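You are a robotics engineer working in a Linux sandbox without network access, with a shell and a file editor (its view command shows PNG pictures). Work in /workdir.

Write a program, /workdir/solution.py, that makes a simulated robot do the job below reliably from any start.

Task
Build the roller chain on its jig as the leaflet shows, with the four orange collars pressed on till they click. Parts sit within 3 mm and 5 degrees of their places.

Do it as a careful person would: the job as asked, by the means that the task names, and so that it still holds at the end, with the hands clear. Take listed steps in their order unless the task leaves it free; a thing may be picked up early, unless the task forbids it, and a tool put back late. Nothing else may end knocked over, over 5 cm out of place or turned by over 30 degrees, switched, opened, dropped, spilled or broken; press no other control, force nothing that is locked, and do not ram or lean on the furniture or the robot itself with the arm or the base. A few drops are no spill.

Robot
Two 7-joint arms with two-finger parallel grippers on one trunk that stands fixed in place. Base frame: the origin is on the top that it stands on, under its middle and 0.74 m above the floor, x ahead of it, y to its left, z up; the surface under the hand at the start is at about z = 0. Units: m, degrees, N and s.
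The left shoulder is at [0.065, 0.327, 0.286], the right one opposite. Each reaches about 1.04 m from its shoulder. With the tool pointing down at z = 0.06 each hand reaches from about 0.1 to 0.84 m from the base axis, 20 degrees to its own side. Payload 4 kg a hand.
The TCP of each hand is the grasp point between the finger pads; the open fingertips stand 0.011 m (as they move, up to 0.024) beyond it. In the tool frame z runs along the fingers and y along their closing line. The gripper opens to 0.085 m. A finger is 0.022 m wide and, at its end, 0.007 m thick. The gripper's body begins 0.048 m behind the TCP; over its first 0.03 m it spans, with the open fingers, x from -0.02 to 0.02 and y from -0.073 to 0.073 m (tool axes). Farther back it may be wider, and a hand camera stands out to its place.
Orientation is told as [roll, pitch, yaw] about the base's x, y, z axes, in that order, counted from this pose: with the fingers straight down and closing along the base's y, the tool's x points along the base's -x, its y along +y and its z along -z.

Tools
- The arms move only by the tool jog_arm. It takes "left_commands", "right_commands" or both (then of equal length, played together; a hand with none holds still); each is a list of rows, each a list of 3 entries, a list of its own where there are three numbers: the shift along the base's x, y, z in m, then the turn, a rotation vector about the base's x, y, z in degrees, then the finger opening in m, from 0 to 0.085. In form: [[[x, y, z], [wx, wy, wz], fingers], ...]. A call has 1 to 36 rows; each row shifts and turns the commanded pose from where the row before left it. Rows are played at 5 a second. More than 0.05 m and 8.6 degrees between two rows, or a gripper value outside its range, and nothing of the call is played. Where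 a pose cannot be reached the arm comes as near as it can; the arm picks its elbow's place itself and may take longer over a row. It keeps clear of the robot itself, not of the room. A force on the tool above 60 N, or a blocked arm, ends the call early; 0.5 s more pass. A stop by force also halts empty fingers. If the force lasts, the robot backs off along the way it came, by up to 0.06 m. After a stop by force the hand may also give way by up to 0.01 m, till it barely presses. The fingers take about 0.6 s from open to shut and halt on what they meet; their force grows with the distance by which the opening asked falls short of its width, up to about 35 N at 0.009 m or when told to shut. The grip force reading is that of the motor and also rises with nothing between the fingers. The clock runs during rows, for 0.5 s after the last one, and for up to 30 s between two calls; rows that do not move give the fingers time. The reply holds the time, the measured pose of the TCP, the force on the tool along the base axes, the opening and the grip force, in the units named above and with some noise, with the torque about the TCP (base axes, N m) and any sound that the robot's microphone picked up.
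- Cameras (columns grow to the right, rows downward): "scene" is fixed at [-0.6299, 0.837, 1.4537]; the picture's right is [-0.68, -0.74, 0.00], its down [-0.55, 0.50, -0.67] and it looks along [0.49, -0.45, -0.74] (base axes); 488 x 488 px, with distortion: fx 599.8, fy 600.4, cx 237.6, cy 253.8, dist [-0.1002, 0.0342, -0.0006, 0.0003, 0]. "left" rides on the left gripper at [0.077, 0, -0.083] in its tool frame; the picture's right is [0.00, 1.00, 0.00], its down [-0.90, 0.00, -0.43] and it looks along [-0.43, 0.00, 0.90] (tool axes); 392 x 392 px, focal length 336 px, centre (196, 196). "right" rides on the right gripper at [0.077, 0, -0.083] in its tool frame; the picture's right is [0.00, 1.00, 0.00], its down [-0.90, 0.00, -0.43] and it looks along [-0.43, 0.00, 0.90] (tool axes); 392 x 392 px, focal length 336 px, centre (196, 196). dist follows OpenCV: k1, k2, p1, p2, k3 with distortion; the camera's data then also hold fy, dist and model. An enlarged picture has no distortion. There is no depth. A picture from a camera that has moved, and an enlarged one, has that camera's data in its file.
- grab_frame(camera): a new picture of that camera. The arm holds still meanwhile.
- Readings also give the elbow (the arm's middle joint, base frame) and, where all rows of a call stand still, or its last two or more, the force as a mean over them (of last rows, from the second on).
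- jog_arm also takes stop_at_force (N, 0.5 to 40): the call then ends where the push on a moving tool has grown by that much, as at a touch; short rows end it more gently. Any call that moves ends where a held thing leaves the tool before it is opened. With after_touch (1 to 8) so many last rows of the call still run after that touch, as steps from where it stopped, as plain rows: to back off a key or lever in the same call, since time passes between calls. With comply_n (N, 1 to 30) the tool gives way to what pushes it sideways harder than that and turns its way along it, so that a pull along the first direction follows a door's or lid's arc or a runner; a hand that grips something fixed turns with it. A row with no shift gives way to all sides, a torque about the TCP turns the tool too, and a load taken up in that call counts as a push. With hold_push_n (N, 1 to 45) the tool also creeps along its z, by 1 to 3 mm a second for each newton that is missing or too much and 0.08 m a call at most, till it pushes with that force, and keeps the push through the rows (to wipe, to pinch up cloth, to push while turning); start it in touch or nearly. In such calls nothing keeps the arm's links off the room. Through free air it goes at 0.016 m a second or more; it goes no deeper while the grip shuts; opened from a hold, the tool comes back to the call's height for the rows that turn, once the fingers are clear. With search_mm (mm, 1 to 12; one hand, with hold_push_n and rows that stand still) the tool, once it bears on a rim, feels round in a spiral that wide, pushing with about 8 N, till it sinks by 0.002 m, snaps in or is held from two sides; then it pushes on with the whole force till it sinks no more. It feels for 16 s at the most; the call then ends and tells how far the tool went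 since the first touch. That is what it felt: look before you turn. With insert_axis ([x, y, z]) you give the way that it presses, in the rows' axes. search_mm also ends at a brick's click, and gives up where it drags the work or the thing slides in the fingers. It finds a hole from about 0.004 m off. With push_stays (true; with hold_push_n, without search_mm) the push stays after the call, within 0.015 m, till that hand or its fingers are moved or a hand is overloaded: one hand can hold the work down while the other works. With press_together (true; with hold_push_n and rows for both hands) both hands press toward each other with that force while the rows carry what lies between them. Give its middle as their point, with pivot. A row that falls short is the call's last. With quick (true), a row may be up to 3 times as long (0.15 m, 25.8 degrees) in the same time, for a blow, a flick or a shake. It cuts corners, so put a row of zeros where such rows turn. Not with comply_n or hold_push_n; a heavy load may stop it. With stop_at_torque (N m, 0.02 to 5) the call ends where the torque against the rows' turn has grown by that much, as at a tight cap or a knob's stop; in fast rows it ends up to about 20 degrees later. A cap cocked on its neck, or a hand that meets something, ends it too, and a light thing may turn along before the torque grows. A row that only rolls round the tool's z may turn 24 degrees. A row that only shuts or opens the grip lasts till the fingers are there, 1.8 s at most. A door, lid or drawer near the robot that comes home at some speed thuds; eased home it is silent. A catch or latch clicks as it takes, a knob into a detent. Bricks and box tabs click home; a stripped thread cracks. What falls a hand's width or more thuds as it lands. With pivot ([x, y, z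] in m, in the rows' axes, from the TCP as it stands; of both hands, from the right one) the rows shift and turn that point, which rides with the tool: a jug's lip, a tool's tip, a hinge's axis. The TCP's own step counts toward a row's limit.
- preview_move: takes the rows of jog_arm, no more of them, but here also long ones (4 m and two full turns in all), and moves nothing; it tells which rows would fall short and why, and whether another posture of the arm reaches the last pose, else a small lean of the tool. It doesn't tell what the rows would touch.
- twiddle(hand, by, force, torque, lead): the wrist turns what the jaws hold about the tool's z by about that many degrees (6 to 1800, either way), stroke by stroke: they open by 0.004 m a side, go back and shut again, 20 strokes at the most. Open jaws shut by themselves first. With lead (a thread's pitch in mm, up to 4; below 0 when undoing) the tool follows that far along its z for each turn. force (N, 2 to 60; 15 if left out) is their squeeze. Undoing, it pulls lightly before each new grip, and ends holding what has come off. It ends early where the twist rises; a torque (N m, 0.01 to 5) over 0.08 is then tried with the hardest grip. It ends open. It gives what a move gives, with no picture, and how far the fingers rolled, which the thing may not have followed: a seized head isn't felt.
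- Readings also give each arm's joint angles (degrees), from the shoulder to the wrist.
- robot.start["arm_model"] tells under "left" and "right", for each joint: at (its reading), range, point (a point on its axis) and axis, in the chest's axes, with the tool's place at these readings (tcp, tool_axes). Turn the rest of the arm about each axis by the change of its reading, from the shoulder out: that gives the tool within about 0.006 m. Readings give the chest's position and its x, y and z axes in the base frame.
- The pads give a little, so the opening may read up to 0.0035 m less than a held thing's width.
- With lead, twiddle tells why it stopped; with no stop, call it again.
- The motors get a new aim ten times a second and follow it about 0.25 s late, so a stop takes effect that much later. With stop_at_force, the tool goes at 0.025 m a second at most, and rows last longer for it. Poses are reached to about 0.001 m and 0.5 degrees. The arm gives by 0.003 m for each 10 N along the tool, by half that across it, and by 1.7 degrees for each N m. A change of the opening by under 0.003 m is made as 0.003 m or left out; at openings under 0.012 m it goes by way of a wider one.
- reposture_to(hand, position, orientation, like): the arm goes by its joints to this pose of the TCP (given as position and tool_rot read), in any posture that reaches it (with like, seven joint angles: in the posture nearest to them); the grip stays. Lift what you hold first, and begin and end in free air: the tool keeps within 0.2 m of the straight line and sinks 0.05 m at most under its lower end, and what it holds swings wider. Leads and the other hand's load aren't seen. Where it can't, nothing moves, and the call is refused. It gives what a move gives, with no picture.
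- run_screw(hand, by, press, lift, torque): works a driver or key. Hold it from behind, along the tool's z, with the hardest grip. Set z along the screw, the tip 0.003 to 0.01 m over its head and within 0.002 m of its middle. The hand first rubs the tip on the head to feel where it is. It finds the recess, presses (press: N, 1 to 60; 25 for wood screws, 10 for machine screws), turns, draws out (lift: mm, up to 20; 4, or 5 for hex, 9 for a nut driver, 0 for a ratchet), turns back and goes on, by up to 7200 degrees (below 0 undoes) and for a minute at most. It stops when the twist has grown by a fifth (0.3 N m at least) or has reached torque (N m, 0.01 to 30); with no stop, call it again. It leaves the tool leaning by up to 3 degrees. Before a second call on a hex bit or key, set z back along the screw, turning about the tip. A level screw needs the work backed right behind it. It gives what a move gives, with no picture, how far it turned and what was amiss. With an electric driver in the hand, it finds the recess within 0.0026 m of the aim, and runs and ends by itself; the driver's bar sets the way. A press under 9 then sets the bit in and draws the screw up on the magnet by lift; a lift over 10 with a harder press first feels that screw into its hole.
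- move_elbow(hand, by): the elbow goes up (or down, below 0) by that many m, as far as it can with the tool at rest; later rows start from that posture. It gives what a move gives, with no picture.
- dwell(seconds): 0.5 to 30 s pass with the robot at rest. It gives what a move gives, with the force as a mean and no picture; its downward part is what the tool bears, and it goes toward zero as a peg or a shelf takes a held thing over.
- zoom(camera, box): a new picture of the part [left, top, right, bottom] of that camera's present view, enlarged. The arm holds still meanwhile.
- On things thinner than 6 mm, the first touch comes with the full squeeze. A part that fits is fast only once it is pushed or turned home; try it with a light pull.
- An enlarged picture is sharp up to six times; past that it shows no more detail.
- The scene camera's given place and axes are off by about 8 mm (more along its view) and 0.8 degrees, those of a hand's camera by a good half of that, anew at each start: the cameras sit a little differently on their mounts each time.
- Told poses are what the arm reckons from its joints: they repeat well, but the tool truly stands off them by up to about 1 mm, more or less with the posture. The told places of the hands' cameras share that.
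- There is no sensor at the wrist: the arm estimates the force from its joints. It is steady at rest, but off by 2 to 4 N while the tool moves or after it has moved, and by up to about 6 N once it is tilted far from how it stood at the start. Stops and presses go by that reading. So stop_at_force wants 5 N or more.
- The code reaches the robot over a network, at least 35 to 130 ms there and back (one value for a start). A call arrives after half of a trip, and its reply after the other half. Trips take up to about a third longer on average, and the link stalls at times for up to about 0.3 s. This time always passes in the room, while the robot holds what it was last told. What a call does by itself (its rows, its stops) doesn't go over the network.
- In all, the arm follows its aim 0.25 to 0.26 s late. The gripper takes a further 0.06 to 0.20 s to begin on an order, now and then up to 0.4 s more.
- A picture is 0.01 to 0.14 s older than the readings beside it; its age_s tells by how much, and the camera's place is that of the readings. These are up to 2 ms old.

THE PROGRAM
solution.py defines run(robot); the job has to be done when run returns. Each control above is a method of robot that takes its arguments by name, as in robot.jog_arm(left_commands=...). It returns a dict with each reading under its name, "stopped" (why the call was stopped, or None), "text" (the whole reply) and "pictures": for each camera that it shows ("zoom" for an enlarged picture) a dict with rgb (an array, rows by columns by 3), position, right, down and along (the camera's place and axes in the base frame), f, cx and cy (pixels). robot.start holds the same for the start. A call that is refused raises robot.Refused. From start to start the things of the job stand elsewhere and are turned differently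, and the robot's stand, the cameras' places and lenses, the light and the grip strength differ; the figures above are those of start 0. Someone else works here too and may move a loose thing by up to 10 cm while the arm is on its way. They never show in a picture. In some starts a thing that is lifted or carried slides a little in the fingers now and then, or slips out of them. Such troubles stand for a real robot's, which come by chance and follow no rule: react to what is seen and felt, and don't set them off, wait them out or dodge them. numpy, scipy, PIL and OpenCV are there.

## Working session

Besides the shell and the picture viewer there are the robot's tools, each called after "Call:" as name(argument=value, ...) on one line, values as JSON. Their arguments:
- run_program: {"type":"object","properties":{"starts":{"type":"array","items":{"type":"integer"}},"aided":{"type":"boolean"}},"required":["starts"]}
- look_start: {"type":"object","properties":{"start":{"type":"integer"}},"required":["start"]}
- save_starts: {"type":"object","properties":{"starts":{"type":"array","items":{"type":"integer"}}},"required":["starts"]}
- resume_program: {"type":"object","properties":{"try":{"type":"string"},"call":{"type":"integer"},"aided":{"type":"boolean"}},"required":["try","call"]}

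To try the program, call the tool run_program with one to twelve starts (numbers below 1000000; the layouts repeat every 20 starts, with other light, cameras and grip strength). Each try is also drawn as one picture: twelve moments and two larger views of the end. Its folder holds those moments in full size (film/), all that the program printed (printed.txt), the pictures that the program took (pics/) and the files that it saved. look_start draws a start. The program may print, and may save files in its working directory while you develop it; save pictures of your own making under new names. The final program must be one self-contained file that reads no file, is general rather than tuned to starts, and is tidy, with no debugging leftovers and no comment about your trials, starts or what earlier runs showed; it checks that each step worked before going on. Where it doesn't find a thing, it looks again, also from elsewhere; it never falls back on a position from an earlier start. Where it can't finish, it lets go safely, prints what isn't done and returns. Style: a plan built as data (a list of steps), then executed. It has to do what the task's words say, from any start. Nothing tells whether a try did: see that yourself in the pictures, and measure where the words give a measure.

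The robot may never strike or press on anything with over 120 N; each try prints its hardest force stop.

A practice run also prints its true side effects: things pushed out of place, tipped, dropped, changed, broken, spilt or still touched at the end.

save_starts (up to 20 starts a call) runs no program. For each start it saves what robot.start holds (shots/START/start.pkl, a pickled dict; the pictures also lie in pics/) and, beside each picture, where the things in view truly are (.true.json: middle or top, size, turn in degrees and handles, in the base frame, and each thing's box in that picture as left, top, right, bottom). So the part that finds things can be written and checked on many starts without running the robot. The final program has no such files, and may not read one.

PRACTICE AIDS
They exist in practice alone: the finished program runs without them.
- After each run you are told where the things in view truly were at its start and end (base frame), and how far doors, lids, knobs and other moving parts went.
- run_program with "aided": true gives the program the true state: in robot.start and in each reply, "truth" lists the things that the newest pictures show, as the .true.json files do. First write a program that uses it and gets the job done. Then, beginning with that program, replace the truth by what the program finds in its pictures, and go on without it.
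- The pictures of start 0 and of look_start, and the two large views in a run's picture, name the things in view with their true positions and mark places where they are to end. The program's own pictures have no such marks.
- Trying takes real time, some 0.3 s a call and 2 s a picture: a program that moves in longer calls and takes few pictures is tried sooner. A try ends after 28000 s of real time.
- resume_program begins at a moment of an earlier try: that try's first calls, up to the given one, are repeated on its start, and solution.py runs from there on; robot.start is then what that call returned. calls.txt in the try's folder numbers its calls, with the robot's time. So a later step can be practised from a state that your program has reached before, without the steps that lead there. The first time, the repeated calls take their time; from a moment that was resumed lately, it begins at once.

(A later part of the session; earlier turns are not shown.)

```bash
cd /workdir; cat src/e_arm.py src/f_job.py
```

```text
# ---------------------------------------------------------------- arms

SHOULDERS = {'left': np.array([0.06, 0.33, 0.286]), 'right': np.array([0.06, -0.33, 0.286])}
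OUTWARD = {'left': 1, 'right': -1}
UPPER_ARM, FOREARM, HAND = 0.4208, 0.3144, 0.3095
NEAREST, FARTHEST = 0.252, 0.715
BORDERLINE = 100  # the cost of a pose just beyond a limit: it is not planned for, but will do if it comes about
FINGERS_DOWN = np.diag([-1.0, 1.0, -1.0])
WIDE_OPEN = 0.085
HAND_POINTS = np.array([[0, 0.06, -0.06], [0, -0.06, -0.06], [0.085, 0, -0.085], [0, 0, -0.15], [0, 0, -HAND]])


class Aim(namedtuple('Aim', 'position yaw lean roll', defaults=(0.0, 0.0))):
    """A tool pose. The lean is about the closing line; if it is positive the camera is on the high side."""

    @classmethod
    def of(cls, pose):
        turned = pose.R @ FINGERS_DOWN
        return cls(pose.t, pose.yaw + 180, -math.degrees(math.asin(turned[2, 0])), heading(turned[2, :0:-1]))

    @property
    def pose(self):
        return Pose(self.position, turn('z', self.yaw) @ turn('y', self.lean) @ turn('x', self.roll) @ FINGERS_DOWN)

    def shifted(self, by):
        return self._replace(position=self.position + by)

    def raised(self, by):
        return self.shifted(by * UP)

    def at_height(self, z):
        return self.raised(z - self.position[2])


def wrist_offset(side, pose):
    return pose.t - HAND * pose.R[:, 2] - SHOULDERS[side]


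def joint_angles(side, pose):
    """The posture with the elbow straight up that reaches a tool pose."""
    wrist = wrist_offset(side, pose)
    span = np.linalg.norm(wrist)

    def corner(a, b, across):
        return math.degrees(math.acos(max(-1, min(1, (a * a + b * b - across * across) / (2 * a * b)))))

    elbow = 180 - corner(UPPER_ARM, FOREARM, span)
    shoulder = 90 - math.degrees(math.asin(wrist[2] / span)) - corner(UPPER_ARM, span, FOREARM)
    rest = (turn('z', heading(wrist)) @ turn('y', shoulder + elbow)).T @ pose.R @ turn('z', 180)
    sign = OUTWARD[side]
    return [-sign * heading(wrist), shoulder, 0.0, elbow, sign * heading(rest[:, 2]),
            Pose(R=rest).tilt, sign * heading((-rest[2, 0], rest[2, 1]))]


def in_range(side, aim):
    """Whether the arm can pass through a pose with its elbow up."""
    pose = aim.pose
    return np.linalg.norm(wrist_offset(side, pose)) < FARTHEST + 0.01 and 8 < joint_angles(side, pose)[5] < 116


def strain(side, aim):
    """How awkward a pose is for an arm, in the same measure as degrees of lean; infinite if out of reach."""
    pose = aim.pose
    wrist = wrist_offset(side, pose)
    span = np.linalg.norm(wrist)
    if not NEAREST - 0.01 <= span <= FARTHEST + 0.01:
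        return math.inf
    joints = joint_angles(side, pose)
    points, own = pose(HAND_POINTS), SHOULDERS[side]
    over_mast = own + wrist * max(0, min(1, -own[1] / (wrist[1] or 1e-9)))
    margins = [(min(apart(p, own) for p in points) - 0.072) / 0.03,
               (min(apart(p, own * (1, -1, 1)) for p in points) - 0.16) / 0.04,
               (min(apart(p, (0, 0)) for p in [*points, over_mast]) - 0.10) / 0.04,
               (span - NEAREST) / 0.025, (FARTHEST - span) / 0.05, (108 - abs(joints[0])) / 10,
               (110 - abs(joints[4])) / 15, (joints[5] - 12) / 15, (114 - joints[5]) / 10, (160 - abs(joints[6])) / 35]
    if min(margins) < -0.15:
        return math.inf
    return 8 * sum(max(0, 1 - margin) ** 2 for margin in margins) + BORDERLINE * (min(margins) < 0)


class Arm:
    """One arm with its gripper and camera. Both arms share the newest readings."""

    def __init__(self, robot, readings, side):
        self.robot, self.readings, self.side = robot, readings, side
        self.grip = WIDE_OPEN
        self.mount = Pose()
        self.clicked = False
        self.aim, self.trust = self.measured, 1

    def read(self, name):
        return self.readings[f'{self.side}_{name}']

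    @property
    def measured(self):
        roll, lean, yaw = self.read('tool_rot')
        return Aim(np.array(self.read('position')), yaw, lean, roll)

    def miss(self, aim):
        """How far the tool is from an aim; a degree counts as a millimetre."""
        shift, twist = difference(self.measured.pose, aim.pose)
        return max(np.linalg.norm(shift), np.linalg.norm(twist) * MM)

    def unwound(self, aim, last_joint=None):
        """The same pose, with a yaw that counts whole turns the way the last joint does."""
        if last_joint is None:
            last_joint = joint_angles(self.side, aim.pose)[6]
        rough = heading(wrist_offset(self.side, aim.pose)) - 180 - OUTWARD[self.side] * last_joint
        return aim._replace(yaw=rough + wrap(aim.yaw - rough))

    def path(self, goals, step, swing=7.5):
        """Aims through the goals, bent round the zone that is too near the shoulder and the last joint's stop."""
        aims = [self.unwound(self.aim, self.read('joint angles')[6])]
        for goal in goals:
            start, goal = aims[-1], self.unwound(goal)
            distance = np.linalg.norm(goal.position - start.position)
            count = math.ceil(max(distance / step, math.dist(start[1:], goal[1:]) / swing) - 1e-6)
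            for share in np.arange(1, count) / count:
                aim = Aim(*(a + share * (b - a) for a, b in zip(start, goal)))
                if apart(start.position, goal.position) > 0.02 or abs(goal.yaw - start.yaw) > 20:
                    wrist = wrist_offset(self.side, aim.pose)
                    lacking = math.sqrt(max(0, NEAREST ** 2 - wrist[2] ** 2)) - math.hypot(*wrist[:2])
                    aim = aim.shifted(max(0, lacking) * level(heading(wrist)))
                    aim = aim._replace(yaw=np.clip(aim.yaw, heading(wrist) - 355, heading(wrist) - 5))
                aims.append(aim)
            aims += [goal] * (count > 0)
        return aims[1:]

    def rows(self, aims, rest=0):
        rows, last = [], self.aim.pose
        for aim in aims:
            shift, twist = difference(last, aim.pose)
            parts = 1 + int(max(np.linalg.norm(shift) / 0.048, np.linalg.norm(twist) / 8.4))
            rows += [[(shift / parts).tolist(), (twist / parts).tolist(), self.grip]] * parts
            last = aim.pose
        return rows + [[[0, 0, 0], [0, 0, 0], self.grip]] * rest

    def call(self, control, **arguments):
        try:
            reply = getattr(self.robot, control)(**arguments)
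        except self.robot.Refused as refusal:
            raise Trouble(f'{control} was refused: {refusal}') from None
        self.readings.update((key, value) for key, value in reply.items() if key != 'pictures')
        self.clicked |= 'snap' in reply['text']
        return reply

    def follow(self, aims, rest=3, **options):
        """Plays the aims and rests for so many rows; returns the reply of the call that ended the move."""
        rows = self.rows(aims, rest)
        for first in range(0, len(rows), 36):
            reply = self.call('jog_arm', **{f'{self.side}_commands': rows[first:first + 36]}, **options)
            if reply['stopped']:
                self.aim, self.trust = self.measured, 1
                return reply
        self.aim = aims[-1] if aims else self.aim
        return reply

    def go(self, *goals, step=0.03, within=2.5 * MM):
        """Moves freely through the goals and makes sure that the tool has come to the last.

        Rows add up on the robot's own commanded pose, which is not told; each arrival refines what it is taken to be.
        """
        for _ in range(3):
            reply = self.follow(self.path(goals, step))
            if reply['stopped']:
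                raise Trouble(f'the {self.side} arm was stopped: {reply["stopped"]}')
            goals, miss = goals[-1:], self.miss(goals[-1])
            self.trust = min(self.trust + 1, 5) if miss < 2 * MM else 1
            twist = np.concatenate(difference(self.aim.pose, self.measured.pose)) * np.repeat((1, math.radians(1)), 3)
            self.aim = Aim.of(self.aim.pose.nudged(twist / self.trust, np.eye(3)))
            if miss < within:
                return
            log('   miss', mm(miss), self.measured, goals[-1], self.read('joint angles'))  #dev
        raise Unreached(f'the {self.side} arm does not reach its place')

    def reposture(self, aim):
        self.call('reposture_to', hand=self.side, position=aim.position.tolist(),
                  orientation=[aim.roll, aim.lean, wrap(aim.yaw)], like=joint_angles(self.side, aim.pose))
        self.aim, self.trust = self.measured, 1

    def lift_elbow(self):
        """Brings the elbow back up if it has swung aside on the way."""
        slope = math.radians(joint_angles(self.side, self.aim.pose)[1])
        sag = SHOULDERS[self.side][2] + UPPER_ARM * math.cos(slope) - self.read('elbow')[2]
        log('     posture', self.aim, np.round(self.read('joint angles')), np.round(joint_angles(self.side, self.aim.pose)), 'sag', round(sag, 3))  #dev
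        if sag > 0.03:
            aim = self.aim
            self.call('move_elbow', hand=self.side, by=float(sag))
            log('     ELBOW', self.measured, np.round(self.read('joint angles')), self.read('elbow'))  #dev
            self.go(aim, within=3 * MM)

        self.grip = float(opening)
        return self.follow([], rest=3)

    def sight(self, aim):
        return Sight(aim.pose, self.mount, self.read('opening'))

    def picture(self, left=0, top=0, side=PIXELS):
        """A new view of a square part of what the camera sees."""
        if side == PIXELS:
            picture = self.call('grab_frame', camera=self.side)['pictures'][self.side]
        else:
            picture = self.call('zoom', camera=self.side, box=[left, top, left + side, top + side])['pictures']['zoom']
        return View(picture, self.mount, self.read('position'), self.read('opening'))

    def look_at(self, bodies, margin):
        """A new view, enlarged to hold the bodies with a margin round them."""
        sight = self.sight(self.measured)
        pixels, depth = sight.project(np.vstack([body.pose(body.shape.skin) for body in bodies]))
        border = FOCAL * margin / depth[:, None].clip(0.03)
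        low, high = (pixels - border).min(0).clip(0, PIXELS), (pixels + border).max(0).clip(0, PIXELS)
        side = int(np.clip((high - low).max(), 72, PIXELS))
        return self.picture(*(int(v) for v in np.clip((low + high - side) / 2, 0, PIXELS - side)), side)

    def quarters(self):
        """Four enlarged, overlapping views that cover all that the camera sees."""
        return [self.picture(left, top, 232) for left in (0, PIXELS - 232) for top in (0, PIXELS - 232)]


# ---------------------------------------------------------------- the bench

HIGH = 0.34
PARKS = {side: Aim(np.array([0.33, sign * 0.58, HIGH]), -120 if sign > 0 else -210) for side, sign in OUTWARD.items()}
SURVEYS = [[('right', 0.33, 0.0), ('right', 0.33, -0.3), ('left', 0.33, 0.3), ('left', 0.33, 0.6)],
           [('right', 0.25, 0.1), ('right', 0.25, -0.15), ('right', 0.25, -0.45), ('right', 0.48, -0.4),
            ('right', 0.48, -0.1), ('left', 0.25, 0.45), ('left', 0.22, 0.7), ('left', 0.48, 0.55),
            ('left', 0.48, 0.25)]]


def camera_aims(place):
    """The tool poses with the camera at a place and looking down."""
    aims = [Aim.of(Aim(np.zeros(3), yaw, lean).pose) for yaw in range(0, 360, 30) for lean in (25.5, 15, 5)]
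    return [aim.shifted(place - aim.pose(CAMERA_ON_TOOL.t)) for aim in aims]


class Bench:
    """The two arms and what is known of the things round them."""

    def __init__(self, robot):
        readings = dict(robot.start)
        self.arms = {side: Arm(robot, readings, side) for side in SHOULDERS}
        self.arm = self.jig = self.ground = self.held = None
        self.stand, self.holder, self.loose = [], [], []
        self.built = {}

    @property
    def known(self):
        """The loose parts and all that is on the jig."""
        return [*self.loose, *self.built.values()]

    @property
    def fixed(self):
        """All that is in the way of the hand, but for the loose parts."""
        return [*self.stand, *self.holder, Body(JIG_BAR, self.jig), *self.built.values()]

    @property
    def ceiling(self):
        """The height above which the hand and its load pass over all parts."""
        if not self.stand:
            return HIGH - 0.03
        return max([0.066] + [height_range(part)[1] for part in self.known]) + 0.018

    def from_jig(self, place):
        return outside(self.jig.inverse()(place)[:2], JIG_BAR.blocks[0])

    def load(self, tool):
        """The held part, if any, as it is with the tool at that pose."""
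        return [Part(self.held.kind, tool * self.held.pose)] if self.held else []

    def carried(self, aim):
        return [hand(aim.pose, self.arm.read('opening')), *self.load(aim.pose)]

    def above(self, aim, z):
        """The aim, raised as far as it takes for the hand and its load to be above that height."""
        return aim.raised(max(0, z - min(height_range(body)[0] for body in self.carried(aim))))

    # ---- moving about

    def use(self, side):
        """Makes an arm the working one; the other goes out of its way."""
        if self.arm and self.arm.side != side:
            self.travel(PARKS[self.arm.side])
        self.arm = self.arms[side]

    def routes(self, goal):
        """Ways to a goal, the most direct first: straight or by lanes in front of the stand, then over it."""
        for z, lanes in ((self.ceiling, (0.30, 0.26, 0.22)), (HIGH - 0.03, ())):
            ends = [self.above(aim, z) for aim in (self.arm.aim, goal)]
            for start, end in (ends, [self.above(aim._replace(lean=0, roll=0), z) for aim in ends]):
                yield [ends[0], start, end, ends[1]]
                for lane in lanes:
                    ways = [aim.shifted((min(0, lane - aim.position[0]), 0, 0)) for aim in (start, end)]
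                    for way in (ways[:1], ways[1:], ways):
                        yield [ends[0], start, *way, end, ends[1]]

    def route(self, goal):
        """The first way that keeps clear of the stand and within the arm's range, or else the nearest to that."""
        def room(aims):
            return min(clearance(body, self.stand) for aim in aims for body in self.carried(aim))

        wanted = min(0.025, room([self.above(aim, self.ceiling) for aim in (self.arm.aim, goal)]) - 0.002)
        best, least = None, math.inf
        for route in self.routes(goal):
            aims = self.arm.path(route, 0.03) or route
            faults = sum(not in_range(self.arm.side, aim) for aim in aims)
            if faults < least:
                faults += 10 * max(0, wanted - room(aims)) / MM
                if faults < least:
                    best, least = route, faults
        if least or len(self.arm.path(best, 0.03)) != len(self.arm.path(next(self.routes(goal)), 0.03)): log('   route', len(best), 'faults', least, mm(wanted), best[1:-1])  #dev
        return best

    def straighten(self):
        """Takes the working arm up and to its parking place by its joints, which gives it its usual posture."""
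        arm = self.arm
        log('   STRAIGHTEN', arm.read('joint angles'))  #dev
        arm.follow(arm.path([arm.aim.at_height(HIGH + 0.03)], 0.045))
        if arm.measured.position[2] < HIGH - 0.1:
            raise Trouble(f'the {arm.side} arm does not come up from the bench')
        arm.reposture(PARKS[arm.side])

    def travel(self, goal):
        """Takes the working hand to a goal, over the parts and round the stand."""
        def cross():
            self.arm.go(*self.route(goal), goal, step=0.03 if self.held else 0.045, within=3 * MM)

        if not self.held and abs(self.arm.read('joint angles')[2]) > 90:
            self.straighten()
        try:
            cross()
        except Unreached:
            self.straighten()
            cross()
        self.arm.lift_elbow()

    # ---- looking

    def vantage(self, aim, parts):
        """A place near the aim from which the camera has the parts in full sight."""
        aim = self.above(aim, self.ceiling)
        shifts = [turn('z', aim.yaw) @ (x, y, z) for z in (0, 0.03)
                  for x, y in ((0, 0), (0.03, 0), (-0.03, 0), (0.06, 0), (-0.06, 0), (0, 0.055), (0, -0.055))]
        aims = [aim] + [option for option in map(aim.shifted, shifts[1:])
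                        if strain(self.arm.side, option) < 12 and clearance(self.carried(option)[0], self.stand) > 0.015]
        counts = np.array([[len(self.arm.sight(option).outline(part, self.load(option.pose))[0]) for part in parts]
                           for option in aims])
        shares = (counts / counts.max(0).clip(1)).min(1)
        detours = np.array([math.dist(option.position, aim.position) for option in aims])
        return aims[np.argmax(shares - 2 * detours)]

    def awkwardness(self, side, aim):
        """The cost of a pose to look down from."""
        return strain(side, aim) - 0.3 * aim.lean + 0.005 * abs(wrap(aim.yaw - self.arms[side].aim.yaw))

    def survey(self, stops):
        """Enlarged views from high over the stops, each with the side that took it."""
        views = []
        for side, x, y in stops:
            self.use(side)
            self.arm.grip = WIDE_OPEN
            self.travel(min(camera_aims(np.array([x, y, HIGH + 0.115])),
                            key=lambda aim: self.awkwardness(side, aim) + 3 * abs(level(aim.yaw)[0])))
            views += [(side, view) for view in self.arm.quarters()]
        return views

    def hover(self, target, eyes):
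        """Brings a camera to the easiest of the eyes, each (cost, place), with the target in full sight."""
        options = [(cost + self.awkwardness(side, aim) + 6 * (side != self.arm.side), side, aim)
                   for cost, eye in eyes for aim in camera_aims(eye) for side in self.arms]
        for cost, side, aim in sorted(options, key=lambda option: option[0]):
            sight = Sight(aim.pose, Pose(), WIDE_OPEN)
            if (cost < math.inf and sight.clear(target + ring(40, 0)).all()
                    and sight.clear(target + ring(8, 0), self.stand).any()
                    and clearance(hand(aim.pose, WIDE_OPEN), self.stand) > 0.015):
                self.use(side)
                self.arm.grip = WIDE_OPEN
                return self.travel(self.above(aim, self.ceiling))
        raise Trouble('no camera can be brought over the place')

    def look_down(self, target, height):
        """Brings a camera so high over a target, or a little aside if that is much easier."""
        shifts = [np.zeros(3)] + [reach * level(yaw) for reach in (0.05, 0.1) for yaw in range(0, 360, 60)]
        self.hover(target, [(140 * np.linalg.norm(shift), target + height * UP + shift) for shift in shifts])

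    def floors(self, place, low):
        """The heights at which a stray part may have come to rest."""
        return np.array(low + ((32, 46, 60) if self.from_jig(place) < 0.05 else ())) * MM

    def examine(self, glimpse):
        """Looks at a glimpsed part from close by and from two sides, and notes it if it is real."""
        self.look_down(glimpse.middle, 0.21)
        first = self.arm.look_at([glimpse], 0.035)
        readings = identify(first, glimpse, self.floors(glimpse.middle, (0, 9, 18)), self.known)
        log('   identify', mm(glimpse.middle), [(round(s, 2), round(p.pose.tilt), mm(p.middle)) for s, p in readings[:3]])  #dev
        parts = [part for score, part in readings[:3] if score > 0.4]
        if not parts:
            return
        part = parts[0]
        along = heading(part.pose.R[:, 2]) if part.lying else part.pose.yaw + 90
        eyes = [(6 * abs(level(yaw)[1]), first.camera.t + 0.08 * level(along + yaw)) for yaw in range(0, 360, 45)]
        self.hover(part.middle, eyes)
        score, part = triangulate([first, self.arm.look_at([part], 0.02)], parts, self.known)
        if part: log('   triangulate', round(score, 2), mm(part.middle), round(part.pose.tilt), 'foot', mm(part.foot), truth_of(part))  #dev
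        if score > 0.5:
            rest = min((0, TRAY_TOP, *part.kind.rests), key=lambda z: abs(z - part.foot))
            self.loose.append(part.resting_on(rest) if abs(rest - part.foot) < 2.5 * MM else part)

    def lacking(self, kind):
        """How many more parts of a kind the plan needs than are known."""
        needed = sum(step.kind is kind and step.name not in self.built for step in PLAN)
        return needed - sum(part.kind is kind for part in self.loose)

    def search(self, kind):
        """Looks for missing parts: first from over the hand's place, then from high over the whole bench."""
        def nearby():
            self.look_down(here, 0.3)
            return self.arm.quarters()

        def from_stop(stop):
            return [view for _, view in self.survey([stop])]

        here = self.arm.aim.position * (1, 1, 0)
        stops = sorted(itertools.chain(*SURVEYS), key=lambda stop: apart(stop[1:], here))
        for look in [nearby] + [functools.partial(from_stop, stop) for stop in stops]:
            if self.lacking(kind) <= 0:
                return
            with self.noting_trouble(f'looking for the {kind.name}'):
                views = look()
                parts = glimpses(views, kind, self.floors(here, (4, 16)), self.known, self.stand)
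                log('  search', kind.name, [(mm(p.middle), round(p.pose.tilt)) for p in parts[:4]], round(time.process_time()))  #dev
                for glimpse in parts[:3]:
                    if self.lacking(kind) > 0:
                        with self.noting_trouble(f'looking at the {kind.name}'):
                            self.examine(glimpse)

    # ---- getting ready

    def back_off(self):
        """Takes the hand straight up."""
        self.arm.follow(self.arm.path([self.above(self.arm.aim, self.ceiling)], 0.006))

    @contextlib.contextmanager
    def noting_trouble(self, doing):
        """Prints a trouble, backs off and lets the work go on."""
        try:
            yield
        except Trouble as trouble:
            print(f'{doing}: {trouble}')
            log('  RETRY', doing, trouble)  #dev
            self.back_off()
            if isinstance(trouble, Unreached):
                self.straighten()

    def calibrate(self):
        """Measures how the working camera sits on its hand, by looking at the jig's ends from several sides."""
        arm, across = self.arm, self.jig.yaw % 180 + 90

        def usable(station, wishes):
            post = Part(POST, self.jig * Pose((math.copysign(0.125, station), 0, JIG_TOP)))
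            aims = [Aim(self.jig((station, 0, z)), across + yaw, lean) for yaw, lean, z in wishes]
            return [(aim, station) for aim in aims if strain(arm.side, aim) < 8
                    and arm.sight(aim).clear(post.pose(post.shape.corners)).all()
                    and clearance(hand(aim.pose, WIDE_OPEN), self.stand) > 0.02]

        turns = [(yaw, 0, 0.105) for yaw in range(0, 360, 60)]
        near = max((0.1, -0.1), key=lambda station: len(usable(station, turns))
                   - apart(self.jig((station, 0, 0)), SHOULDERS[arm.side]))
        stops = usable(near, turns) + usable(near, [(yaw, -15, 0.1) for yaw in (90, 270, 0)])[:1]
        stops += usable(near, [(yaw, lean, 0.22) for lean in (20, 0) for yaw in (270, 90, 0)])[:1]
        stops.sort(key=lambda stop: arm.unwound(stop[0]).yaw)
        far = [(yaw, lean, 0.105) for lean in (0, 15, -15) for yaw in (270, 90, 0, 315, 45)]
        stops += (usable(-near, far) + usable(-0.6 * near, far))[:2]
        views = []
        for aim, station in stops:
            with self.noting_trouble('looking at the jig'):
                self.travel(aim)
                end = self.jig((math.copysign(0.1, station), 0, 0))
                views.append(arm.look_at([part for part in jig_parts(self.jig).values()
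                                          if apart(part.pose.t, end) < 0.03], 0.014))
        mount, jig, scores = fit_mount(views, self.jig)
        log('mount', arm.side, mm(mount.t), Rotation.from_matrix(mount.R).as_rotvec(degrees=True), 'jig', mm(jig.t), round(jig.yaw, 2), np.round(scores, 2))  #dev
        if sum(score > 0.5 for score in scores) < max(2, len(scores) / 2):
            raise Trouble(f'the {arm.side} camera does not show the jig clearly')
        arm.mount, self.jig = mount, jig

    def prepare(self):
        """Finds the stand, the jig and the parts, and calibrates both cameras."""
        for arm in self.arms.values():
            arm.go(arm.aim.at_height(HIGH + 0.03), step=0.045, within=0.02)
        for side, arm in self.arms.items():
            arm.reposture(PARKS[side])
        sighted = []
        for stops in SURVEYS:
            sighted += self.survey(stops)
            views = [view for _, view in sighted]
            self.stand, self.jig = find_stand(views), find_jig(views)
            if self.stand and self.jig:
                break
        else:
            raise Trouble("the jig or the leaflet's stand is nowhere to be seen")
        log('jig', mm(self.jig.t), self.jig.yaw, 'stand', mm(self.stand[1].pose.t), self.stand[1].pose.yaw)  #dev
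        for side in ('right', 'left'):
            self.use(side)
            self.calibrate()
        for side, view in sighted:
            view.set_mount(self.arms[side].mount)
        self.stand, self.ground = find_stand(views) or self.stand, Ground(views)
        self.jig = self.jig.shifted(-self.jig.t[2] * UP)
        self.built = jig_parts(self.jig)
        for score, part in laid_out(views, self.stand):
            if not any(overlap(part, other) for other in self.known):
                self.loose.append(part)
                log('   found', part.kind.name, mm(part.pose.t), round(part.pose.yaw), round(score, 2), truth_of(part))  #dev
        self.holder = find_holder(self.loose)
```

```bash
cd /workdir; cat src/g_plan.py src/h_work.py src/z_run.py
```

```text
# ---------------------------------------------------------------- the plan

# station: mm along the jig from its middle. height: mm of the part's foot over the table when it is home.
# supports: what it goes onto. push: N with which it is pressed home, or 0 if it slides on freely.
Step = namedtuple('Step', 'name kind station height supports push')

PLAN = [
    Step('pin 1', PIN, -75, 18, ('spike 1',), 0),
    Step('pin 2', PIN, -25, 18, ('spike 2',), 0),
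    Step('pin 3', PIN, 25, 18, ('spike 3',), 0),
    Step('pin 4', PIN, 75, 18, ('spike 4',), 0),
    Step('lower plate 1-2', PLATE, -50, 22.5, ('pin 1', 'pin 2'), 0),
    Step('lower plate 3-4', PLATE, 50, 22.5, ('pin 3', 'pin 4'), 0),
    Step('inner link A-1', LINK, -100, 26.7, ('post A', 'pin 1'), 0),
    Step('inner link 2-3', LINK, 0, 26.7, ('pin 2', 'pin 3'), 0),
    Step('inner link 4-B', LINK, 100, 26.7, ('pin 4', 'post B'), 0),
    Step('upper plate 1-2', PLATE, -50, 57.3, ('pin 1', 'pin 2'), 0),
    Step('upper plate 3-4', PLATE, 50, 57.3, ('pin 3', 'pin 4'), 0),
    Step('collar 1', COLLAR, -75, 62.4, ('pin 1',), 32),
    Step('collar 2', COLLAR, -25, 62.4, ('pin 2',), 32),
    Step('collar 3', COLLAR, 25, 62.4, ('pin 3',), 32),
    Step('collar 4', COLLAR, 75, 62.4, ('pin 4',), 32),
    Step('peg 1', PEG, -75, 48.3, ('collar 1',), 0),
    Step('peg 4', PEG, 75, 48.3, ('collar 4',), 0),
]


# ---------------------------------------------------------------- grips

# point: on the part. width: of the part between the fingers. opening: of the fingers as they come down.
# aside: how far the middle of the fingers is from the point, in the way that the camera stands out.
Grip = namedtuple('Grip', 'cost point width opening aside')
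Grasp = namedtuple('Grasp', 'cost side part grip aim')

LEANS = sorted(range(-45, 55, 3), key=abs)
PALM_ROOM = 8 * MM
GRAZE = 0.5 * MM  # how far the hand's shape, which is drawn large, may reach into another
RELEASE, SQUEEZE = 12 * MM, 3 * MM  # how much wider and narrower than a part the fingers may stand
DETOUR = 80  # the cost of putting a part down and gripping it anew, in degrees of lean


def crossings(part):
    """The widths across which a part can be gripped as it lies, each with the yaws that give the same hold."""
    kind, axes = part.kind, part.pose.R.T
    if not kind.round:
        return [(width, [heading(axis) + side]) for axis, width in zip(axes, kind.widths) if abs(axis[2]) < 0.5
                for side in (90, -90)]
    if not 5 <= part.pose.tilt <= 175:
        return [(kind.widths[0], range(0, 360, 15))]
    across = [(kind.widths[0], [heading(axes[2]) + side]) for side in (0, 180)]
    return across + [(kind.height, [heading(axes[2]) + side]) for side in (90, -90) if abs(axes[2, 2]) < 0.25]


def grips(kind, width):
    """The grips across a width, the best first."""
    lengthwise = width > 0.04
    openings = {min(WIDE_OPEN, width + gap * MM) for gap in ((22, 9) if kind.round else (16, 8))}
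    options = [Grip(20 * lengthwise + 8 * i + 4 * k + 30 * bool(aside), point, width, opening, aside * MM)
               for i, point in enumerate(kind.points[:1] if lengthwise else kind.points)
               for k, opening in enumerate(sorted(openings, reverse=True)) for aside in (0, 6, -6)]
    return sorted(options, key=lambda grip: grip.cost)


def low_corner(lean, opening):
    """The lowest point of the fingertips in the tool frame; their middle where the lean is slight."""
    return np.array([-PAD * np.clip(lean / 15, -1, 1), 0, fingertip(opening)])


def grip_aim(part, grip, yaw, lean):
    """Where the tool is when it grips a loose part. Near the ground it grips with the low corner of the fingertips."""
    kind, foot, point = part.kind, part.foot, part.pose(grip.point)
    floor = foot + 2 * MM
    if kind is PLATE:
        on_spacer = part.upright and abs(foot - max(kind.rests)) < MM
        floor = foot + (-8 if on_spacer else -0.3 if grip.width > 0.04 else 1) * MM
    elif part.lying:
        floor = max(floor, point[2] - grip.width / 2 + 1.5 * MM)
    axes = Aim(point, yaw, lean).pose.R
    point = point + axes[:, 1] * ((part.middle - point) @ axes[:, 1]) - grip.aside * level(yaw)
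    corner = axes @ low_corner(lean, grip.width)
    inward = axes[:, 2] * (fingertip(grip.width) - kind.depth) - corner
    aim = Aim(point - corner - inward * min(1, (point[2] - floor) / inward[2]), yaw, lean)
    return aim.raised(max(0, floor - height_range(fingers(aim.pose, grip.width))[0]))


def in_tool(tool, part):
    """A part in the frame of the tool that grips it; if its faces are alike, the nearer one counts as its top."""
    held = Part(part.kind, tool.inverse() * part.pose)
    return held.reversed() if not held.kind.round and held.pose.R[2, 2] > 0 else held


def lean_cost(aim):
    return max(aim.lean, -1.3 * aim.lean) / 2 + 2 * abs(aim.roll)


def resting(held, width):
    """The lean at which a held part is best put down, the nearer to upright the better, with its cost."""
    kind = held.kind
    slant = math.degrees(math.atan2(min(kind.widths[:2]), kind.height))

    def cost(aim):
        part = Part(kind, aim.pose * held.pose)
        if height_range(palm(aim.pose))[0] - min(part.foot, height_range(fingers(aim.pose, width))[0]) < PALM_ROOM:
            return math.inf
        costs = []
        for tilt in kind.tilts:
            cosine = min(1, abs(part.pose.R[2] @ turn('x', tilt)[2]))
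            off = part.pose.tilt - tilt if kind.round else math.degrees(math.acos(cosine))
            toppling = 90 - slant if tilt % 180 else slant
            costs.append(tilt * 1.2 + 100 * (off / toppling) ** 2)
        return min(costs) + lean_cost(aim)

    return min((cost(Aim(np.zeros(3), 0, lean)), lean) for lean in range(-54, 55, 2))


# ---------------------------------------------------------------- the job

TRIES = 12
ON_TABLE = spread((10, 10, 10), (0.1, 0.1, 10))
TOPPLED = spread((10, 10, 1), (3, 3, 10))
ON_JIG = spread((2, 2, 0.3), (0.3, 0.3, 2))
JUST_PUT = spread((2, 2, 3), (3, 3, 3))


class Job(Bench):
    """Carries out the steps of the plan."""

    def __init__(self, robot):
        super().__init__(robot)
        self.grip = self.pinch = None
        self.tried = []
        self.prospects = {}
        self.insertions = 0
        self.offered = False

    # ---- choosing

    def seat(self, step):
        """The pose of the step's part when it is home, from where its supports were last seen."""
        tops = [self.built[name].pose(self.built[name].kind.height * UP) for name in step.supports]
        yaw = heading(tops[1] - tops[0]) if len(tops) == 2 else self.jig.yaw
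        return Pose((*np.mean(tops, axis=0)[:2], step.height * MM), turn('z', yaw))

    def entry(self, step):
        """How far above its seat the step's part first meets its supports."""
        return max(height_range(self.built[name])[1] for name in step.supports) - step.height * MM

    def grounded(self, aim):
        """Whether the palm would come too near to the table, or to the flat things on it."""
        body = palm(aim.pose)
        points = body.pose(body.shape.skin)
        points = points[points[:, 2] < 0.025]
        return len(points) > 0 and (points[:, 2].min() < PALM_ROOM or self.ground.room(points).min() < 2 * CELL)

    def easiest(self, side, aims, openings, others, rise, graze=GRAZE):
        """Of the aims, the one that costs least to come down to from so much higher, with its cost.

        The fingers need room at each of the openings, and on their way down at the first.
        """
        costs = [lean_cost(aim) + strain(side, aim) + strain(side, aim.raised(rise)) / 2
                 + 0.01 * abs(wrap(aim.yaw - self.arms[side].aim.yaw)) for aim in aims]
        best = math.inf, None
        for cost, aim in sorted(zip(costs, aims), key=lambda item: item[0]):
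            if cost >= best[0]:
                break
            if not self.grounded(aim):
                near = [other for other in others if apart(other.pose.t, aim.position) < 0.2]
                hands = [hand(aim.raised(z).pose, openings[0]) for z in (0, rise / 2)]
                room = min(*(clearance(body, self.stand) - 0.006 for body in hands),
                           *(clearance(body, near) for body in hands + [fingers(aim.pose, o) for o in openings[1:]]))
                if room > -graze:
                    cost += max(0, 6 - room / MM) + BORDERLINE * (1 - room / MM) * (room < 0.3 * MM)
                    best = min(best, (cost, aim), key=lambda item: item[0])
        return best

    def seating(self, side, step, held, width):
        """The best tool pose at which a part that is held in that way is home, with its cost."""
        spins = range(0, 360, 15) if step.kind.round else (0, 180)
        aims = [Aim.of(self.seat(step) * Pose(R=turn('z', spin)) * held.pose.inverse()) for spin in spins]
        aims = [aim.raised(max(0, JIG_TOP + MM - height_range(fingers(aim.pose, width))[0])) for aim in aims
                if abs(aim.lean) < (26 if step.push else 55) and abs(aim.roll) < 25]
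        others = [*self.built.values(), *(part for part in self.loose if part.kind is not step.kind)]
        openings = min(WIDE_OPEN, width + RELEASE), width - SQUEEZE
        return self.easiest(side, aims, openings, others, self.entry(step) + 0.02)

    def prospect(self, side, step, held, width):
        """What it costs to go on with a part that is held in that way: to its seat, or else to the table."""
        telltales = np.array([[0, 0, 0], [0, 0, 0.05], [0 if held.kind.round else 0.05, 0, 0]])
        key = side, width, *np.round(held.pose(telltales) / MM).ravel()
        if key not in self.prospects:
            cost = self.seating(side, step, held, width)[0]
            self.prospects[key] = cost if cost < DETOUR else min(cost, DETOUR + resting(held, width)[0])
        return self.prospects[key]

    def has_failed(self, side, aim, opening):
        """Whether much the same grip was tried before in this step."""
        return any(grasp.side == side and grasp.grip.opening == opening and abs(wrap(grasp.aim.yaw - aim.yaw)) < 20
                   and apart(grasp.aim.position, aim.position) < 0.009 for grasp in self.tried)

    def best_grasp(self, step, parts, obstacles, bound=math.inf, graze=GRAZE):
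        """The part, arm and grip that suit both the place where the part lies and its seat."""
        best = Grasp(bound, None, None, None, None)
        for lean, side, part in itertools.product(LEANS, self.arms, parts):
            others = [other for other in obstacles if other is not part]
            cost = 3 * (side != self.arm.side) + 8 * max(0, -OUTWARD[side] * part.pose.t[1])
            for width, yaws in crossings(part):
                for grip in grips(part.kind, width):
                    if cost + grip.cost + abs(lean) >= best.cost:
                        break
                    aim = grip_aim(part, grip, yaws[0], lean)
                    total = cost + grip.cost + self.prospect(side, step, in_tool(aim.pose, part), width)
                    if total + lean_cost(aim) >= best.cost:
                        continue
                    aims = [grip_aim(part, grip, yaw, lean) for yaw in yaws]
                    aims = [aim for aim in aims if not self.has_failed(side, aim, grip.opening)]
                    picking, aim = self.easiest(side, aims, (grip.opening, width - SQUEEZE), others, 0.06, graze)
                    if total + picking < best.cost:
                        best = Grasp(total + picking, side, part, grip, aim)
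        return best

    def choose(self, step):
        """The grasp for a step. Parts that have fallen on the jig or beside it are taken first."""
        parts = [part for part in self.loose if part.kind is step.kind]
        strays = [part for part in parts if self.from_jig(part.middle) < 0.02]
        self.prospects = {}
        for candidates, graze in ((strays, GRAZE), (parts, GRAZE), (parts, 10 * GRAZE)):
            grasp = self.best_grasp(step, candidates, self.loose + self.fixed, graze=graze)
            if grasp.part:
                return grasp
        raise Trouble(f'no {step.kind.name} is known that an arm can take')

    def clearing(self, step):
        """The tool pose at which to put the held part down on the bare table, so that it is easy to take again."""
        side, obstacles = self.arm.side, self.loose + self.fixed
        lean = resting(self.held, self.grip.width)[1]
        aims = [self.above(Aim(-UP, yaw, lean), 0.5 * MM) for yaw in range(0, 360, 30)]
        aims = [aim.shifted(self.load(aim.pose)[0].middle * (-1, -1, 0)) for aim in aims]
        options = []
        for spot, aim in itertools.product(self.ground.spots(0.04), aims):
            cost, aim = self.easiest(side, [aim.shifted(spot)], [self.grip.opening], obstacles, 0.08)
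            if aim and clearance(*self.load(aim.pose), obstacles) > 0.025:
                crowding = 150 * max(0, 0.08 - self.ground.room(spot[None])[0])
                options.append((cost + crowding + 10 * apart(spot, self.arm.aim.position), aim))
        if not options:
            raise Trouble(f'there is no room to put the {step.kind.name} down')
        options.sort(key=lambda option: option[0])
        self.prospects, best = {}, (math.inf, options[0][1])
        for cost, aim in options[:60]:
            grasp = self.best_grasp(step, self.load(aim.pose), obstacles, best[0] - cost)
            if grasp.part:
                best = cost + grasp.cost, aim
        log('  clearing', round(best[0], 1), best[1], len(options), 'tilt', round(self.load(best[1].pose)[0].pose.tilt), round(time.process_time()))  #dev
        return best[1]

    # ---- measuring

    def pinpoint(self, part):
        """Measures a loose part from close by; one that does not show is struck off the list."""
        kind, view = part.kind, self.arm.look_at([part], 0.008)
        self.loose.remove(part)
        if part.upright:
            rests = [part.foot, *(z for z in kind.rests if abs(z - part.foot) > MM)]
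            poses = [Pose((*part.pose.t[:2], z), turn('z', part.pose.yaw)) for z in rests]
            fit = locate([view], part.shape, poses, 0.008, ON_TABLE)
            part, rest = Part(kind, fit.pose), min(rests, key=lambda z: abs(z - fit.pose.t[2]))
            log('   pinpoint', mm(fit.pose.t), round(fit.pose.yaw, 1), round(fit.score, 2), truth_of(part))  #dev
            if abs(rest - part.foot) < 4 * MM:
                part = set_down(view, part, rest)
        else:
            poses = [part.turned(turn('z', angle)).pose for angle in (0, -6, 6)]
            fit = locate([view], part.shape, poses, 0.008, TOPPLED, self.known)
            part = Part(kind, fit.pose)
            log('   pinpoint', mm(part.middle), 'tilt', round(fit.pose.tilt), round(fit.score, 2), truth_of(part))  #dev
        if fit.score < (0.42 if shows(view, part.marks[:1]) else 0.75):
            raise Trouble(f'the {kind.name} is not where it was')
        self.loose.append(part)
        return part

    def holds(self):
        return self.held is not None and -4.5 * MM < self.arm.read('opening') - self.grip.width < 8 * MM

    def check_grip(self):
        if not self.holds():
            raise Trouble(f'the fingers do not hold the {self.held.kind.name}')

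    def measure_held(self):
        """Measures how the held part sits in the fingers."""
        self.check_grip()
        kind, point = self.held.kind, self.grip.point
        for margin in (0.01, 0.035):
            view = self.arm.look_at(self.load(self.arm.measured.pose), margin)
            fit = locate_held(view, *self.load(view.tool), point)
            if fit.score > 0.45:
                part = Part(kind, fit.pose)
                if self.insertions % 2:
                    part = on_plumb_line(view, part, point, view.tool(self.pinch))
                new = view.tool.inverse() * part.pose  #dev
                log('   held', round(fit.score, 2), fit.count, 'moved', mm(new(point) - self.held.pose(point)), Rotation.from_matrix(new.R @ self.held.pose.R.T).as_rotvec(degrees=True).round(1), 'blend', mm(np.linalg.norm(part.pose.t - fit.pose.t)), truth_of(part))  #dev
                self.held = Part(kind, view.tool.inverse() * part.pose)
                return
        raise Trouble(f'the {kind.name} does not show in the fingers')

    def measure_supports(self, step):
        """Measures anew what the step's part goes onto, where that shows clearly."""
        view = self.arm.look_at([self.built[name] for name in step.supports], 0.005)
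        for name in step.supports:
            part = self.built[name]
            others = [other for other in self.built.values() if other is not part] + self.load(view.tool)
            fit = locate([view], part.shape, [part.pose], 0.003, ON_JIG, others)
            log('   support', name, round(fit.score, 2), fit.count, mm(self.jig.inverse()(fit.pose(part.kind.height * UP))), round(fit.pose.tilt, 1))  #dev
            if fit.score > 0.4:
                self.built[name] = Part(part.kind, fit.pose)

    def is_home(self, step):
        """Whether the step's part shows in its seat."""
        seat = self.seat(step)
        part = Part(step.kind, seat)
        view = self.arm.look_at([part], 0.006)
        poses = [seat.shifted(z * MM * UP) for z in (0, 3, 6)]
        fit = locate([view], part.shape, poses, 0.004, JUST_PUT, self.built.values())
        off = fit.pose(part.shape.middle) - part.middle
        log('   inspect', round(fit.score, 2), fit.count, mm(off), round(fit.pose.tilt, 1), round(wrap(fit.pose.yaw - seat.yaw), 1), truth_of(part))  #dev
        return fit.score > 0.4 and np.linalg.norm(off) < 2.5 * MM and fit.pose.tilt < 4

    # ---- handling

    def fetch(self, step):
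        """Picks up a part for the step."""
        self.search(step.kind)
        _, side, part, grip, planned = grasp = self.choose(step)
        log('  grasp', round(grasp.cost, 1), side, planned, 'tilt', round(part.pose.tilt), mm(grip.point), mm(grip.width), mm(grip.opening), round(time.process_time()))  #dev
        self.use(side)
        self.tried.append(grasp)
        self.grip, self.insertions, arm = grip, 0, self.arm
        arm.grip = grip.opening

        def aim_at(part):
            turns = [wrap(yaw - planned.yaw) for _, yaws in crossings(part) for yaw in yaws]
            change = min((angle for angle in turns if abs(angle) < 20), key=abs, default=0)
            return grip_aim(part, grip, planned.yaw + change, planned.lean)

        self.travel(self.above(planned, self.ceiling))
        part = self.pinpoint(part)
        arm.go(self.above(aim_at(part), height_range(part)[1] + 0.018), step=0.015)
        part = self.pinpoint(part)
        aim = aim_at(part)
        descent = arm.path([aim.at_height(arm.aim.position[2] - 0.006), aim], 0.004)
        stopped = arm.follow(descent, stop_at_force=10)['stopped']
        if arm.miss(aim) > 3 * MM:
            if stopped:
                raise Trouble(f'the fingers met something beside the {step.kind.name}')
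            raise Unreached(f'the {side} arm does not reach the {step.kind.name}')
        self.loose.remove(part)
        self.held = in_tool(arm.measured.pose, part)
        self.pinch = self.held.pose(grip.point)
        log('   at', mm(arm.measured.position - aim.position), stopped)  #dev
        arm.set_grip(0)
        log('   gripped', mm(arm.read('opening')), arm.read('grasp_force'), arm.read('contact_force'))  #dev
        self.check_grip()
        self.tried = []
        arm.go(aim.raised(0.004), aim.raised(0.028), step=0.006)

    def insert(self, step, aim):
        """Brings the held part home, with the tool turned much as in the aim."""
        arm, entry = self.arm, self.entry(step)
        spin = (self.seat(step).inverse() * aim.pose * self.held.pose).yaw

        def home():
            return Aim.of(self.seat(step) * Pose(R=turn('z', spin)) * self.held.pose.inverse())

        self.offered = False
        self.insertions += 1
        self.travel(self.vantage(aim, [self.built[name] for name in step.supports]))
        self.measure_held()
        self.measure_supports(step)
        arm.go(self.above(home(), self.ceiling), home().raised(entry + 0.009), step=0.012)
        self.measure_held()
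        aim = home()
        arm.go(aim.raised(entry + 0.004), step=0.003)
        least = max(0.3 * MM, JIG_TOP + MM - height_range(fingers(aim.pose, self.grip.width))[0])
        heights = [*np.arange(entry + 0.003, entry - 0.004, -0.001), *np.arange(entry - 0.005, 0.004, -0.003)]
        heights = [z for z in heights if z > least + 0.002] + [least + 0.002, least + 0.001, least]
        log('   start', mm(arm.measured.position - aim.position), arm.read('contact_force'))  #dev
        self.offered, arm.clicked = True, False
        if step.push:
            self.press(aim, entry + 0.003, step.push)
        else:
            arm.follow([aim.raised(z) for z in heights], stop_at_force=9)
        left = arm.measured.position[2] - aim.position[2]
        log('   end', mm(arm.measured.position - aim.position), arm.read('contact_force'), arm.read('moment'), mm(arm.read('opening')), arm.clicked)  #dev
        if not arm.clicked and left > min(6 * MM, max(entry / 2, entry - 3 * MM)):
            raise Trouble(f'the {step.kind.name} did not go home')

    def press(self, aim, height, force):
        """Goes down toward the aim from that height over it until the tool pushes with the force, then eases off."""
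        arm = self.arm
        if not arm.follow([aim.raised(z) for z in np.arange(height, -0.016, -0.001)], stop_at_force=force)['stopped']:
            arm.follow(arm.path([aim.at_height(arm.measured.position[2])], 0.005))

    def press_home(self, step):
        """Presses on the step's part with the shut fingertips."""
        arm, top = self.arm, self.seat(step)(step.kind.height * UP)
        aims = [Aim(top, yaw, lean) for yaw in range(0, 360, 30) for lean in (0, 15, -15)]
        aims = [aim.shifted(-aim.pose.R @ low_corner(aim.lean, 0)) for aim in aims]
        _, aim = self.easiest(arm.side, aims, [0], self.known, 0.04)
        if aim is None:
            raise Trouble(f'the {arm.side} arm cannot press on the {step.kind.name}')
        log('   PRESS', aim)  #dev
        arm.grip = 0
        self.travel(aim.raised(0.012))
        self.press(aim, 0.011, step.push + 8)
        log('   pressed', mm(arm.measured.position - aim.position), arm.clicked)  #dev
        arm.go(aim.raised(0.03), step=0.006, within=0.004)
        arm.set_grip(0.04)

    def let_go(self):
        arm = self.arm
        arm.set_grip(min(WIDE_OPEN, self.grip.width + RELEASE))
        self.held = None
        arm.go(arm.aim.raised(0.02), step=0.006, within=0.004)

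    def put_down(self, step):
        """Lays the held part on the bare table, as nearly upright as the hand can turn it; returns it as laid."""
        with self.noting_trouble(step.name):
            self.measure_held()
        if not self.held:
            raise Trouble(f'the {step.kind.name} has left the fingers')
        arm, aim = self.arm, self.clearing(step)
        self.offered = False
        self.travel(self.above(aim, self.ceiling))
        arm.go(aim.raised(0.015), step=0.012)
        arm.follow(arm.path([aim], 0.002), stop_at_force=8)
        part = self.load(arm.measured.pose)[0]
        log('   put', mm(arm.measured.position - aim.position), truth_of(part))  #dev
        self.let_go()
        return part

    def inspect(self, step):
        """Makes sure that the step's part is home: it has clicked if it should, and it shows in its seat."""
        part = Part(step.kind, self.seat(step))
        if step.push and not self.arm.clicked:
            self.press_home(step)
        self.travel(self.vantage(self.arm.aim, [part]))
        if not self.is_home(step):
            self.look_down(part.middle, 0.17)
            if not self.is_home(step):
                self.offered = False
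                raise Trouble(f'{step.name} is not in its seat')
        self.built[step.name] = part

    def back_off(self):
        """Takes the hand straight up; fingers that have lost their part are opened first."""
        arm = self.arm
        arm.follow([], rest=2)
        if self.held and not self.holds():
            arm.set_grip(min(WIDE_OPEN, max(self.grip.opening, arm.read('opening') + 0.006)))
            self.held = None
        super().back_off()

    def advance(self, step):
        """Takes a step as far as it goes from where it stands."""
        if not self.held and not self.offered:
            self.fetch(step)
        if self.held:
            cost, aim = self.seating(self.arm.side, step, self.held, self.grip.width)
            log('  seating', round(cost, 1), aim)  #dev
            if aim is None or self.insertions > 2:
                return self.examine(self.put_down(step))
            self.insert(step, aim)
            self.let_go()
        self.inspect(step)

    def carry_out(self, step):
        """Does a step, with a new try after each trouble and after each change of grip."""
        log('STEP', step.name, round(time.process_time()))  #dev
        self.tried, self.offered = [], False
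        for _ in range(TRIES):
            with self.noting_trouble(step.name):
                self.advance(step)
            if step.name in self.built:
                return
        raise Trouble(f'{step.name} could not be put in place')

    def withdraw(self):
        """Puts down what the hand may still hold and takes the hand away."""
        if self.held:
            with contextlib.suppress(Trouble), self.noting_trouble('putting down'):
                self.put_down(next(step for step in PLAN if step.name not in self.built))
        if self.arm:
            with contextlib.suppress(Trouble), self.noting_trouble('withdrawing'):
                self.travel(PARKS[self.arm.side])


def run(robot):
    job = Job(robot)
    try:
        job.prepare()
        for step in PLAN:
            job.carry_out(step)
    except Trouble as trouble:
        print(f'giving up: {trouble}')
    job.withdraw()
    undone = [step.name for step in PLAN if step.name not in job.built]
    print('not done: ' + ', '.join(undone) if undone else 'the chain is built')
```

```bash
cd /workdir; cat src/dev.py off.py lg.sh ed.py
```

```text
# ================= development hooks =================
import pickle, os, sys, time
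np.set_printoptions(precision=4, suppress=True, linewidth=200)
_LOG = open('log.txt', 'w') if os.environ.get('OFFLINE') is None else sys.stdout
_N = {'call': 0, 'view': 0, 'clock': 0, 'truth': None}
def log(*a):
    print(f"[c{_N['call']:<4d} v{_N['view']:<3d} {_N['clock']:6.1f}]", *a, file=_LOG); _LOG.flush()
def mm(v): return np.round(np.array(v) * 1000, 1).tolist()
Aim.__repr__ = lambda a: f'<{mm(a.position)} y{wrap(a.yaw):.1f} l{a.lean:.1f} r{a.roll:.1f}>'
NAME = {PIN: 'chain pin', PLATE: 'outer plate', LINK: 'inner link', COLLAR: 'snap collar', PEG: 'carrier peg'}
def truth_of(part):
    ts = [t for t in _N['truth'] or [] if t['name'] == NAME.get(part.kind)]
    if not ts: return ''
    t = min(ts, key=lambda t: np.linalg.norm(part.middle - t['centre']))
    return f"err{mm(part.middle - t['centre'])} tilt {t['tilt']}"
class Spy:
    def __init__(s, robot): s.r = robot; s.start = robot.start; s.Refused = robot.Refused; _N['truth'] = robot.start.get('truth')
    def __getattr__(s, name):
        def call(**kw):
            _N['call'] += 1; _N['kw'] = kw
            drop = _N.pop('drop', None) if name == 'jog_arm' else None
            if drop:
                key = next(k for k in kw if k.endswith('commands')); rows = kw[key] + [[[0, 0, 0], [0, 0, 0], 0]] * 20
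                r = s.r.jog_arm(**{key: rows[:drop[0]] + [[a, b, drop[1]] for a, b, _ in rows[drop[0]:drop[0] + 4]]})
                r = s.r.jog_arm(**{key: [[[0, 0, 0], [0, 0, 0], 0.0]] * 3}); r['stopped'] = 'INJECTED drop'
            else:
                r = getattr(s.r, name)(**kw)
            _N['clock'] = r.get('clock', _N['clock'])
            if r.get('truth'): _N['truth'] = r['truth']
            extra = [l for l in r['text'].split('\n') if l and not l.startswith(('left_', 'right_', 'left joints', 'right joints', 'chest', 'clock', 'every row', 'pictures', 'head'))]
            if name not in ('zoom', 'grab_frame') and (extra or r['stopped']): log('   >', name, str(r['stopped'])[:120], '|', ' / '.join(l for l in extra if not l.startswith('stopped in'))[:400], mm(r['left_position' if 'left_commands' in kw else 'right_position']))
            return r
        return call
_view_init = View.__init__
def _spy_view(self, picture, mount, tcp, opening):
    _view_init(self, picture, mount, tcp, opening)
    self.raw = np.asarray(picture['rgb']); self.n = _N['view']; _N['view'] += 1
    if os.environ.get('OFFLINE') is None:
        ok, png = cv2.imencode('.png', self.raw)
        pickle.dump(dict(pic={k: v for k, v in picture.items() if k != 'rgb'}, png=png, mount=(mount.t, mount.R), tcp=tcp, opening=opening, call=_N['call'], truth=_N['truth']), open(f'v{self.n:03d}.pkl', 'wb'))
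View.__init__ = _spy_view
def load_view(run, n, mount=None):
    d = pickle.load(open(f'{run}/v{n:03d}.pkl', 'rb'))
    v = View(dict(d['pic'], rgb=cv2.imdecode(d['png'], cv2.IMREAD_UNCHANGED)), mount or Pose(*d['mount']), d['tcp'], d['opening'])
    v.n = n; v.call = d['call']; v.truth = d['truth']
    return v
def overlay(view, bodies=(), others=(), k=2):
    im = cv2.resize(view.raw.astype(np.uint8), None, fx=k, fy=k, interpolation=cv2.INTER_CUBIC)
    for b in bodies:
        for u, v in view.outline(b, [o for o in list(bodies) + list(others) if o is not b])[1]:
            cv2.circle(im, (int(((u + .5) * k - .5) * 16), int(((v + .5) * k - .5) * 16)), 14, (255, 0, 255), -1, cv2.LINE_AA, 4)
    cv2.putText(im, str(view.n), (4, 22), 0, 0.8, (255, 0, 0), 2)
    return im
KINDS = {k.name: k for k in (*PARTS, POST, SPIKE)}
def _enc(o):
    if isinstance(o, Pose): return ('Pose', o.t, o.R)
    if isinstance(o, Part): return ('Part', o.kind.name, _enc(o.pose))
    if isinstance(o, Body): return ('Body', next(n for n in ('STAND_FACE', 'STAND_BACK', 'PEG_HOLDER') if globals()[n] is o.shape), _enc(o.pose))
    if isinstance(o, Aim): return ('Aim', tuple(o))
    if isinstance(o, list): return ['list'] + [_enc(x) for x in o]
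    if isinstance(o, dict): return {k: _enc(x) for k, x in o.items()}
    return ('raw', o)
def _dec(o):
    if isinstance(o, dict): return {k: _dec(x) for k, x in o.items()}
    if o[0] == 'list': return [_dec(x) for x in o[1:]]
    if o[0] == 'Pose': return Pose(o[1], o[2])
    if o[0] == 'Part': return Part(KINDS[o[1]], _dec(o[2]))
    if o[0] == 'Body': return Body(globals()[o[1]], _dec(o[2]))
    if o[0] == 'Aim': return Aim(*o[1])
    return o[1]
def save_state(job, index):
    d = dict(job={k: _enc(getattr(job, k)) for k in ('jig', 'stand', 'holder', 'loose', 'built', 'held')}, rooms=job.ground.rooms.astype(np.float16), side=job.arm.side, index=index,
             arms={s: {k: _enc(getattr(a, k)) for k in ('grip', 'mount', 'aim')} for s, a in job.arms.items()}, readings={k: v for k, v in job.arm.readings.items() if k not in ('pictures', 'truth')})
    pickle.dump(d, open(f'state_{_N["call"]}.pkl', 'wb'))
def load_state(job, path):
    d = pickle.load(open(path, 'rb'))
    for k, v in d['job'].items(): setattr(job, k, _dec(v))
    for s, a in d['arms'].items():
        for k, v in a.items(): setattr(job.arms[s], k, _dec(v))
    job.arm = job.arms[d['side']]
    job.ground = Ground([])
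    if 'rooms' in d: job.ground.rooms = d['rooms'].astype(np.float32)
    return d['index']
def offline_job(path):
    class R: start = pickle.load(open(path, 'rb'))['readings']; Refused = Exception
    job = Job(R); return job, load_state(job, path)
import os
os.environ['OFFLINE']='1'
import glob
src=''.join(open(f).read() for f in sorted(glob.glob('/workdir/src/[a-y]_*.py')))+open('/workdir/src/dev.py').read()
exec(compile(src,'all','exec'),globals())
from mont import mont
#!/bin/sh
# lg.sh run 'from step' 'to step'
sed -n "/STEP $2/,/STEP $3/p" runs/$1/log.txt | grep -v "posture" | sed 's/the commanded pose.*|//; s/np.float64//g; s/  */ /g' | cut -c1-${4:-190}
def sub(f,a,b):
    f='/workdir/src/'+f
    s=open(f).read(); assert s.count(a)==1,(f,a,s.count(a)); open(f,'w').write(s.replace(a,b))
def between(f,a,b,new):
    f='/workdir/src/'+f
    s=open(f).read(); assert s.count(a)==1,(f,a,s.count(a)); i=s.index(a); j=s.index(b,i+1) if b else len(s); open(f,'w').write(s[:i]+new+s[j:])
```

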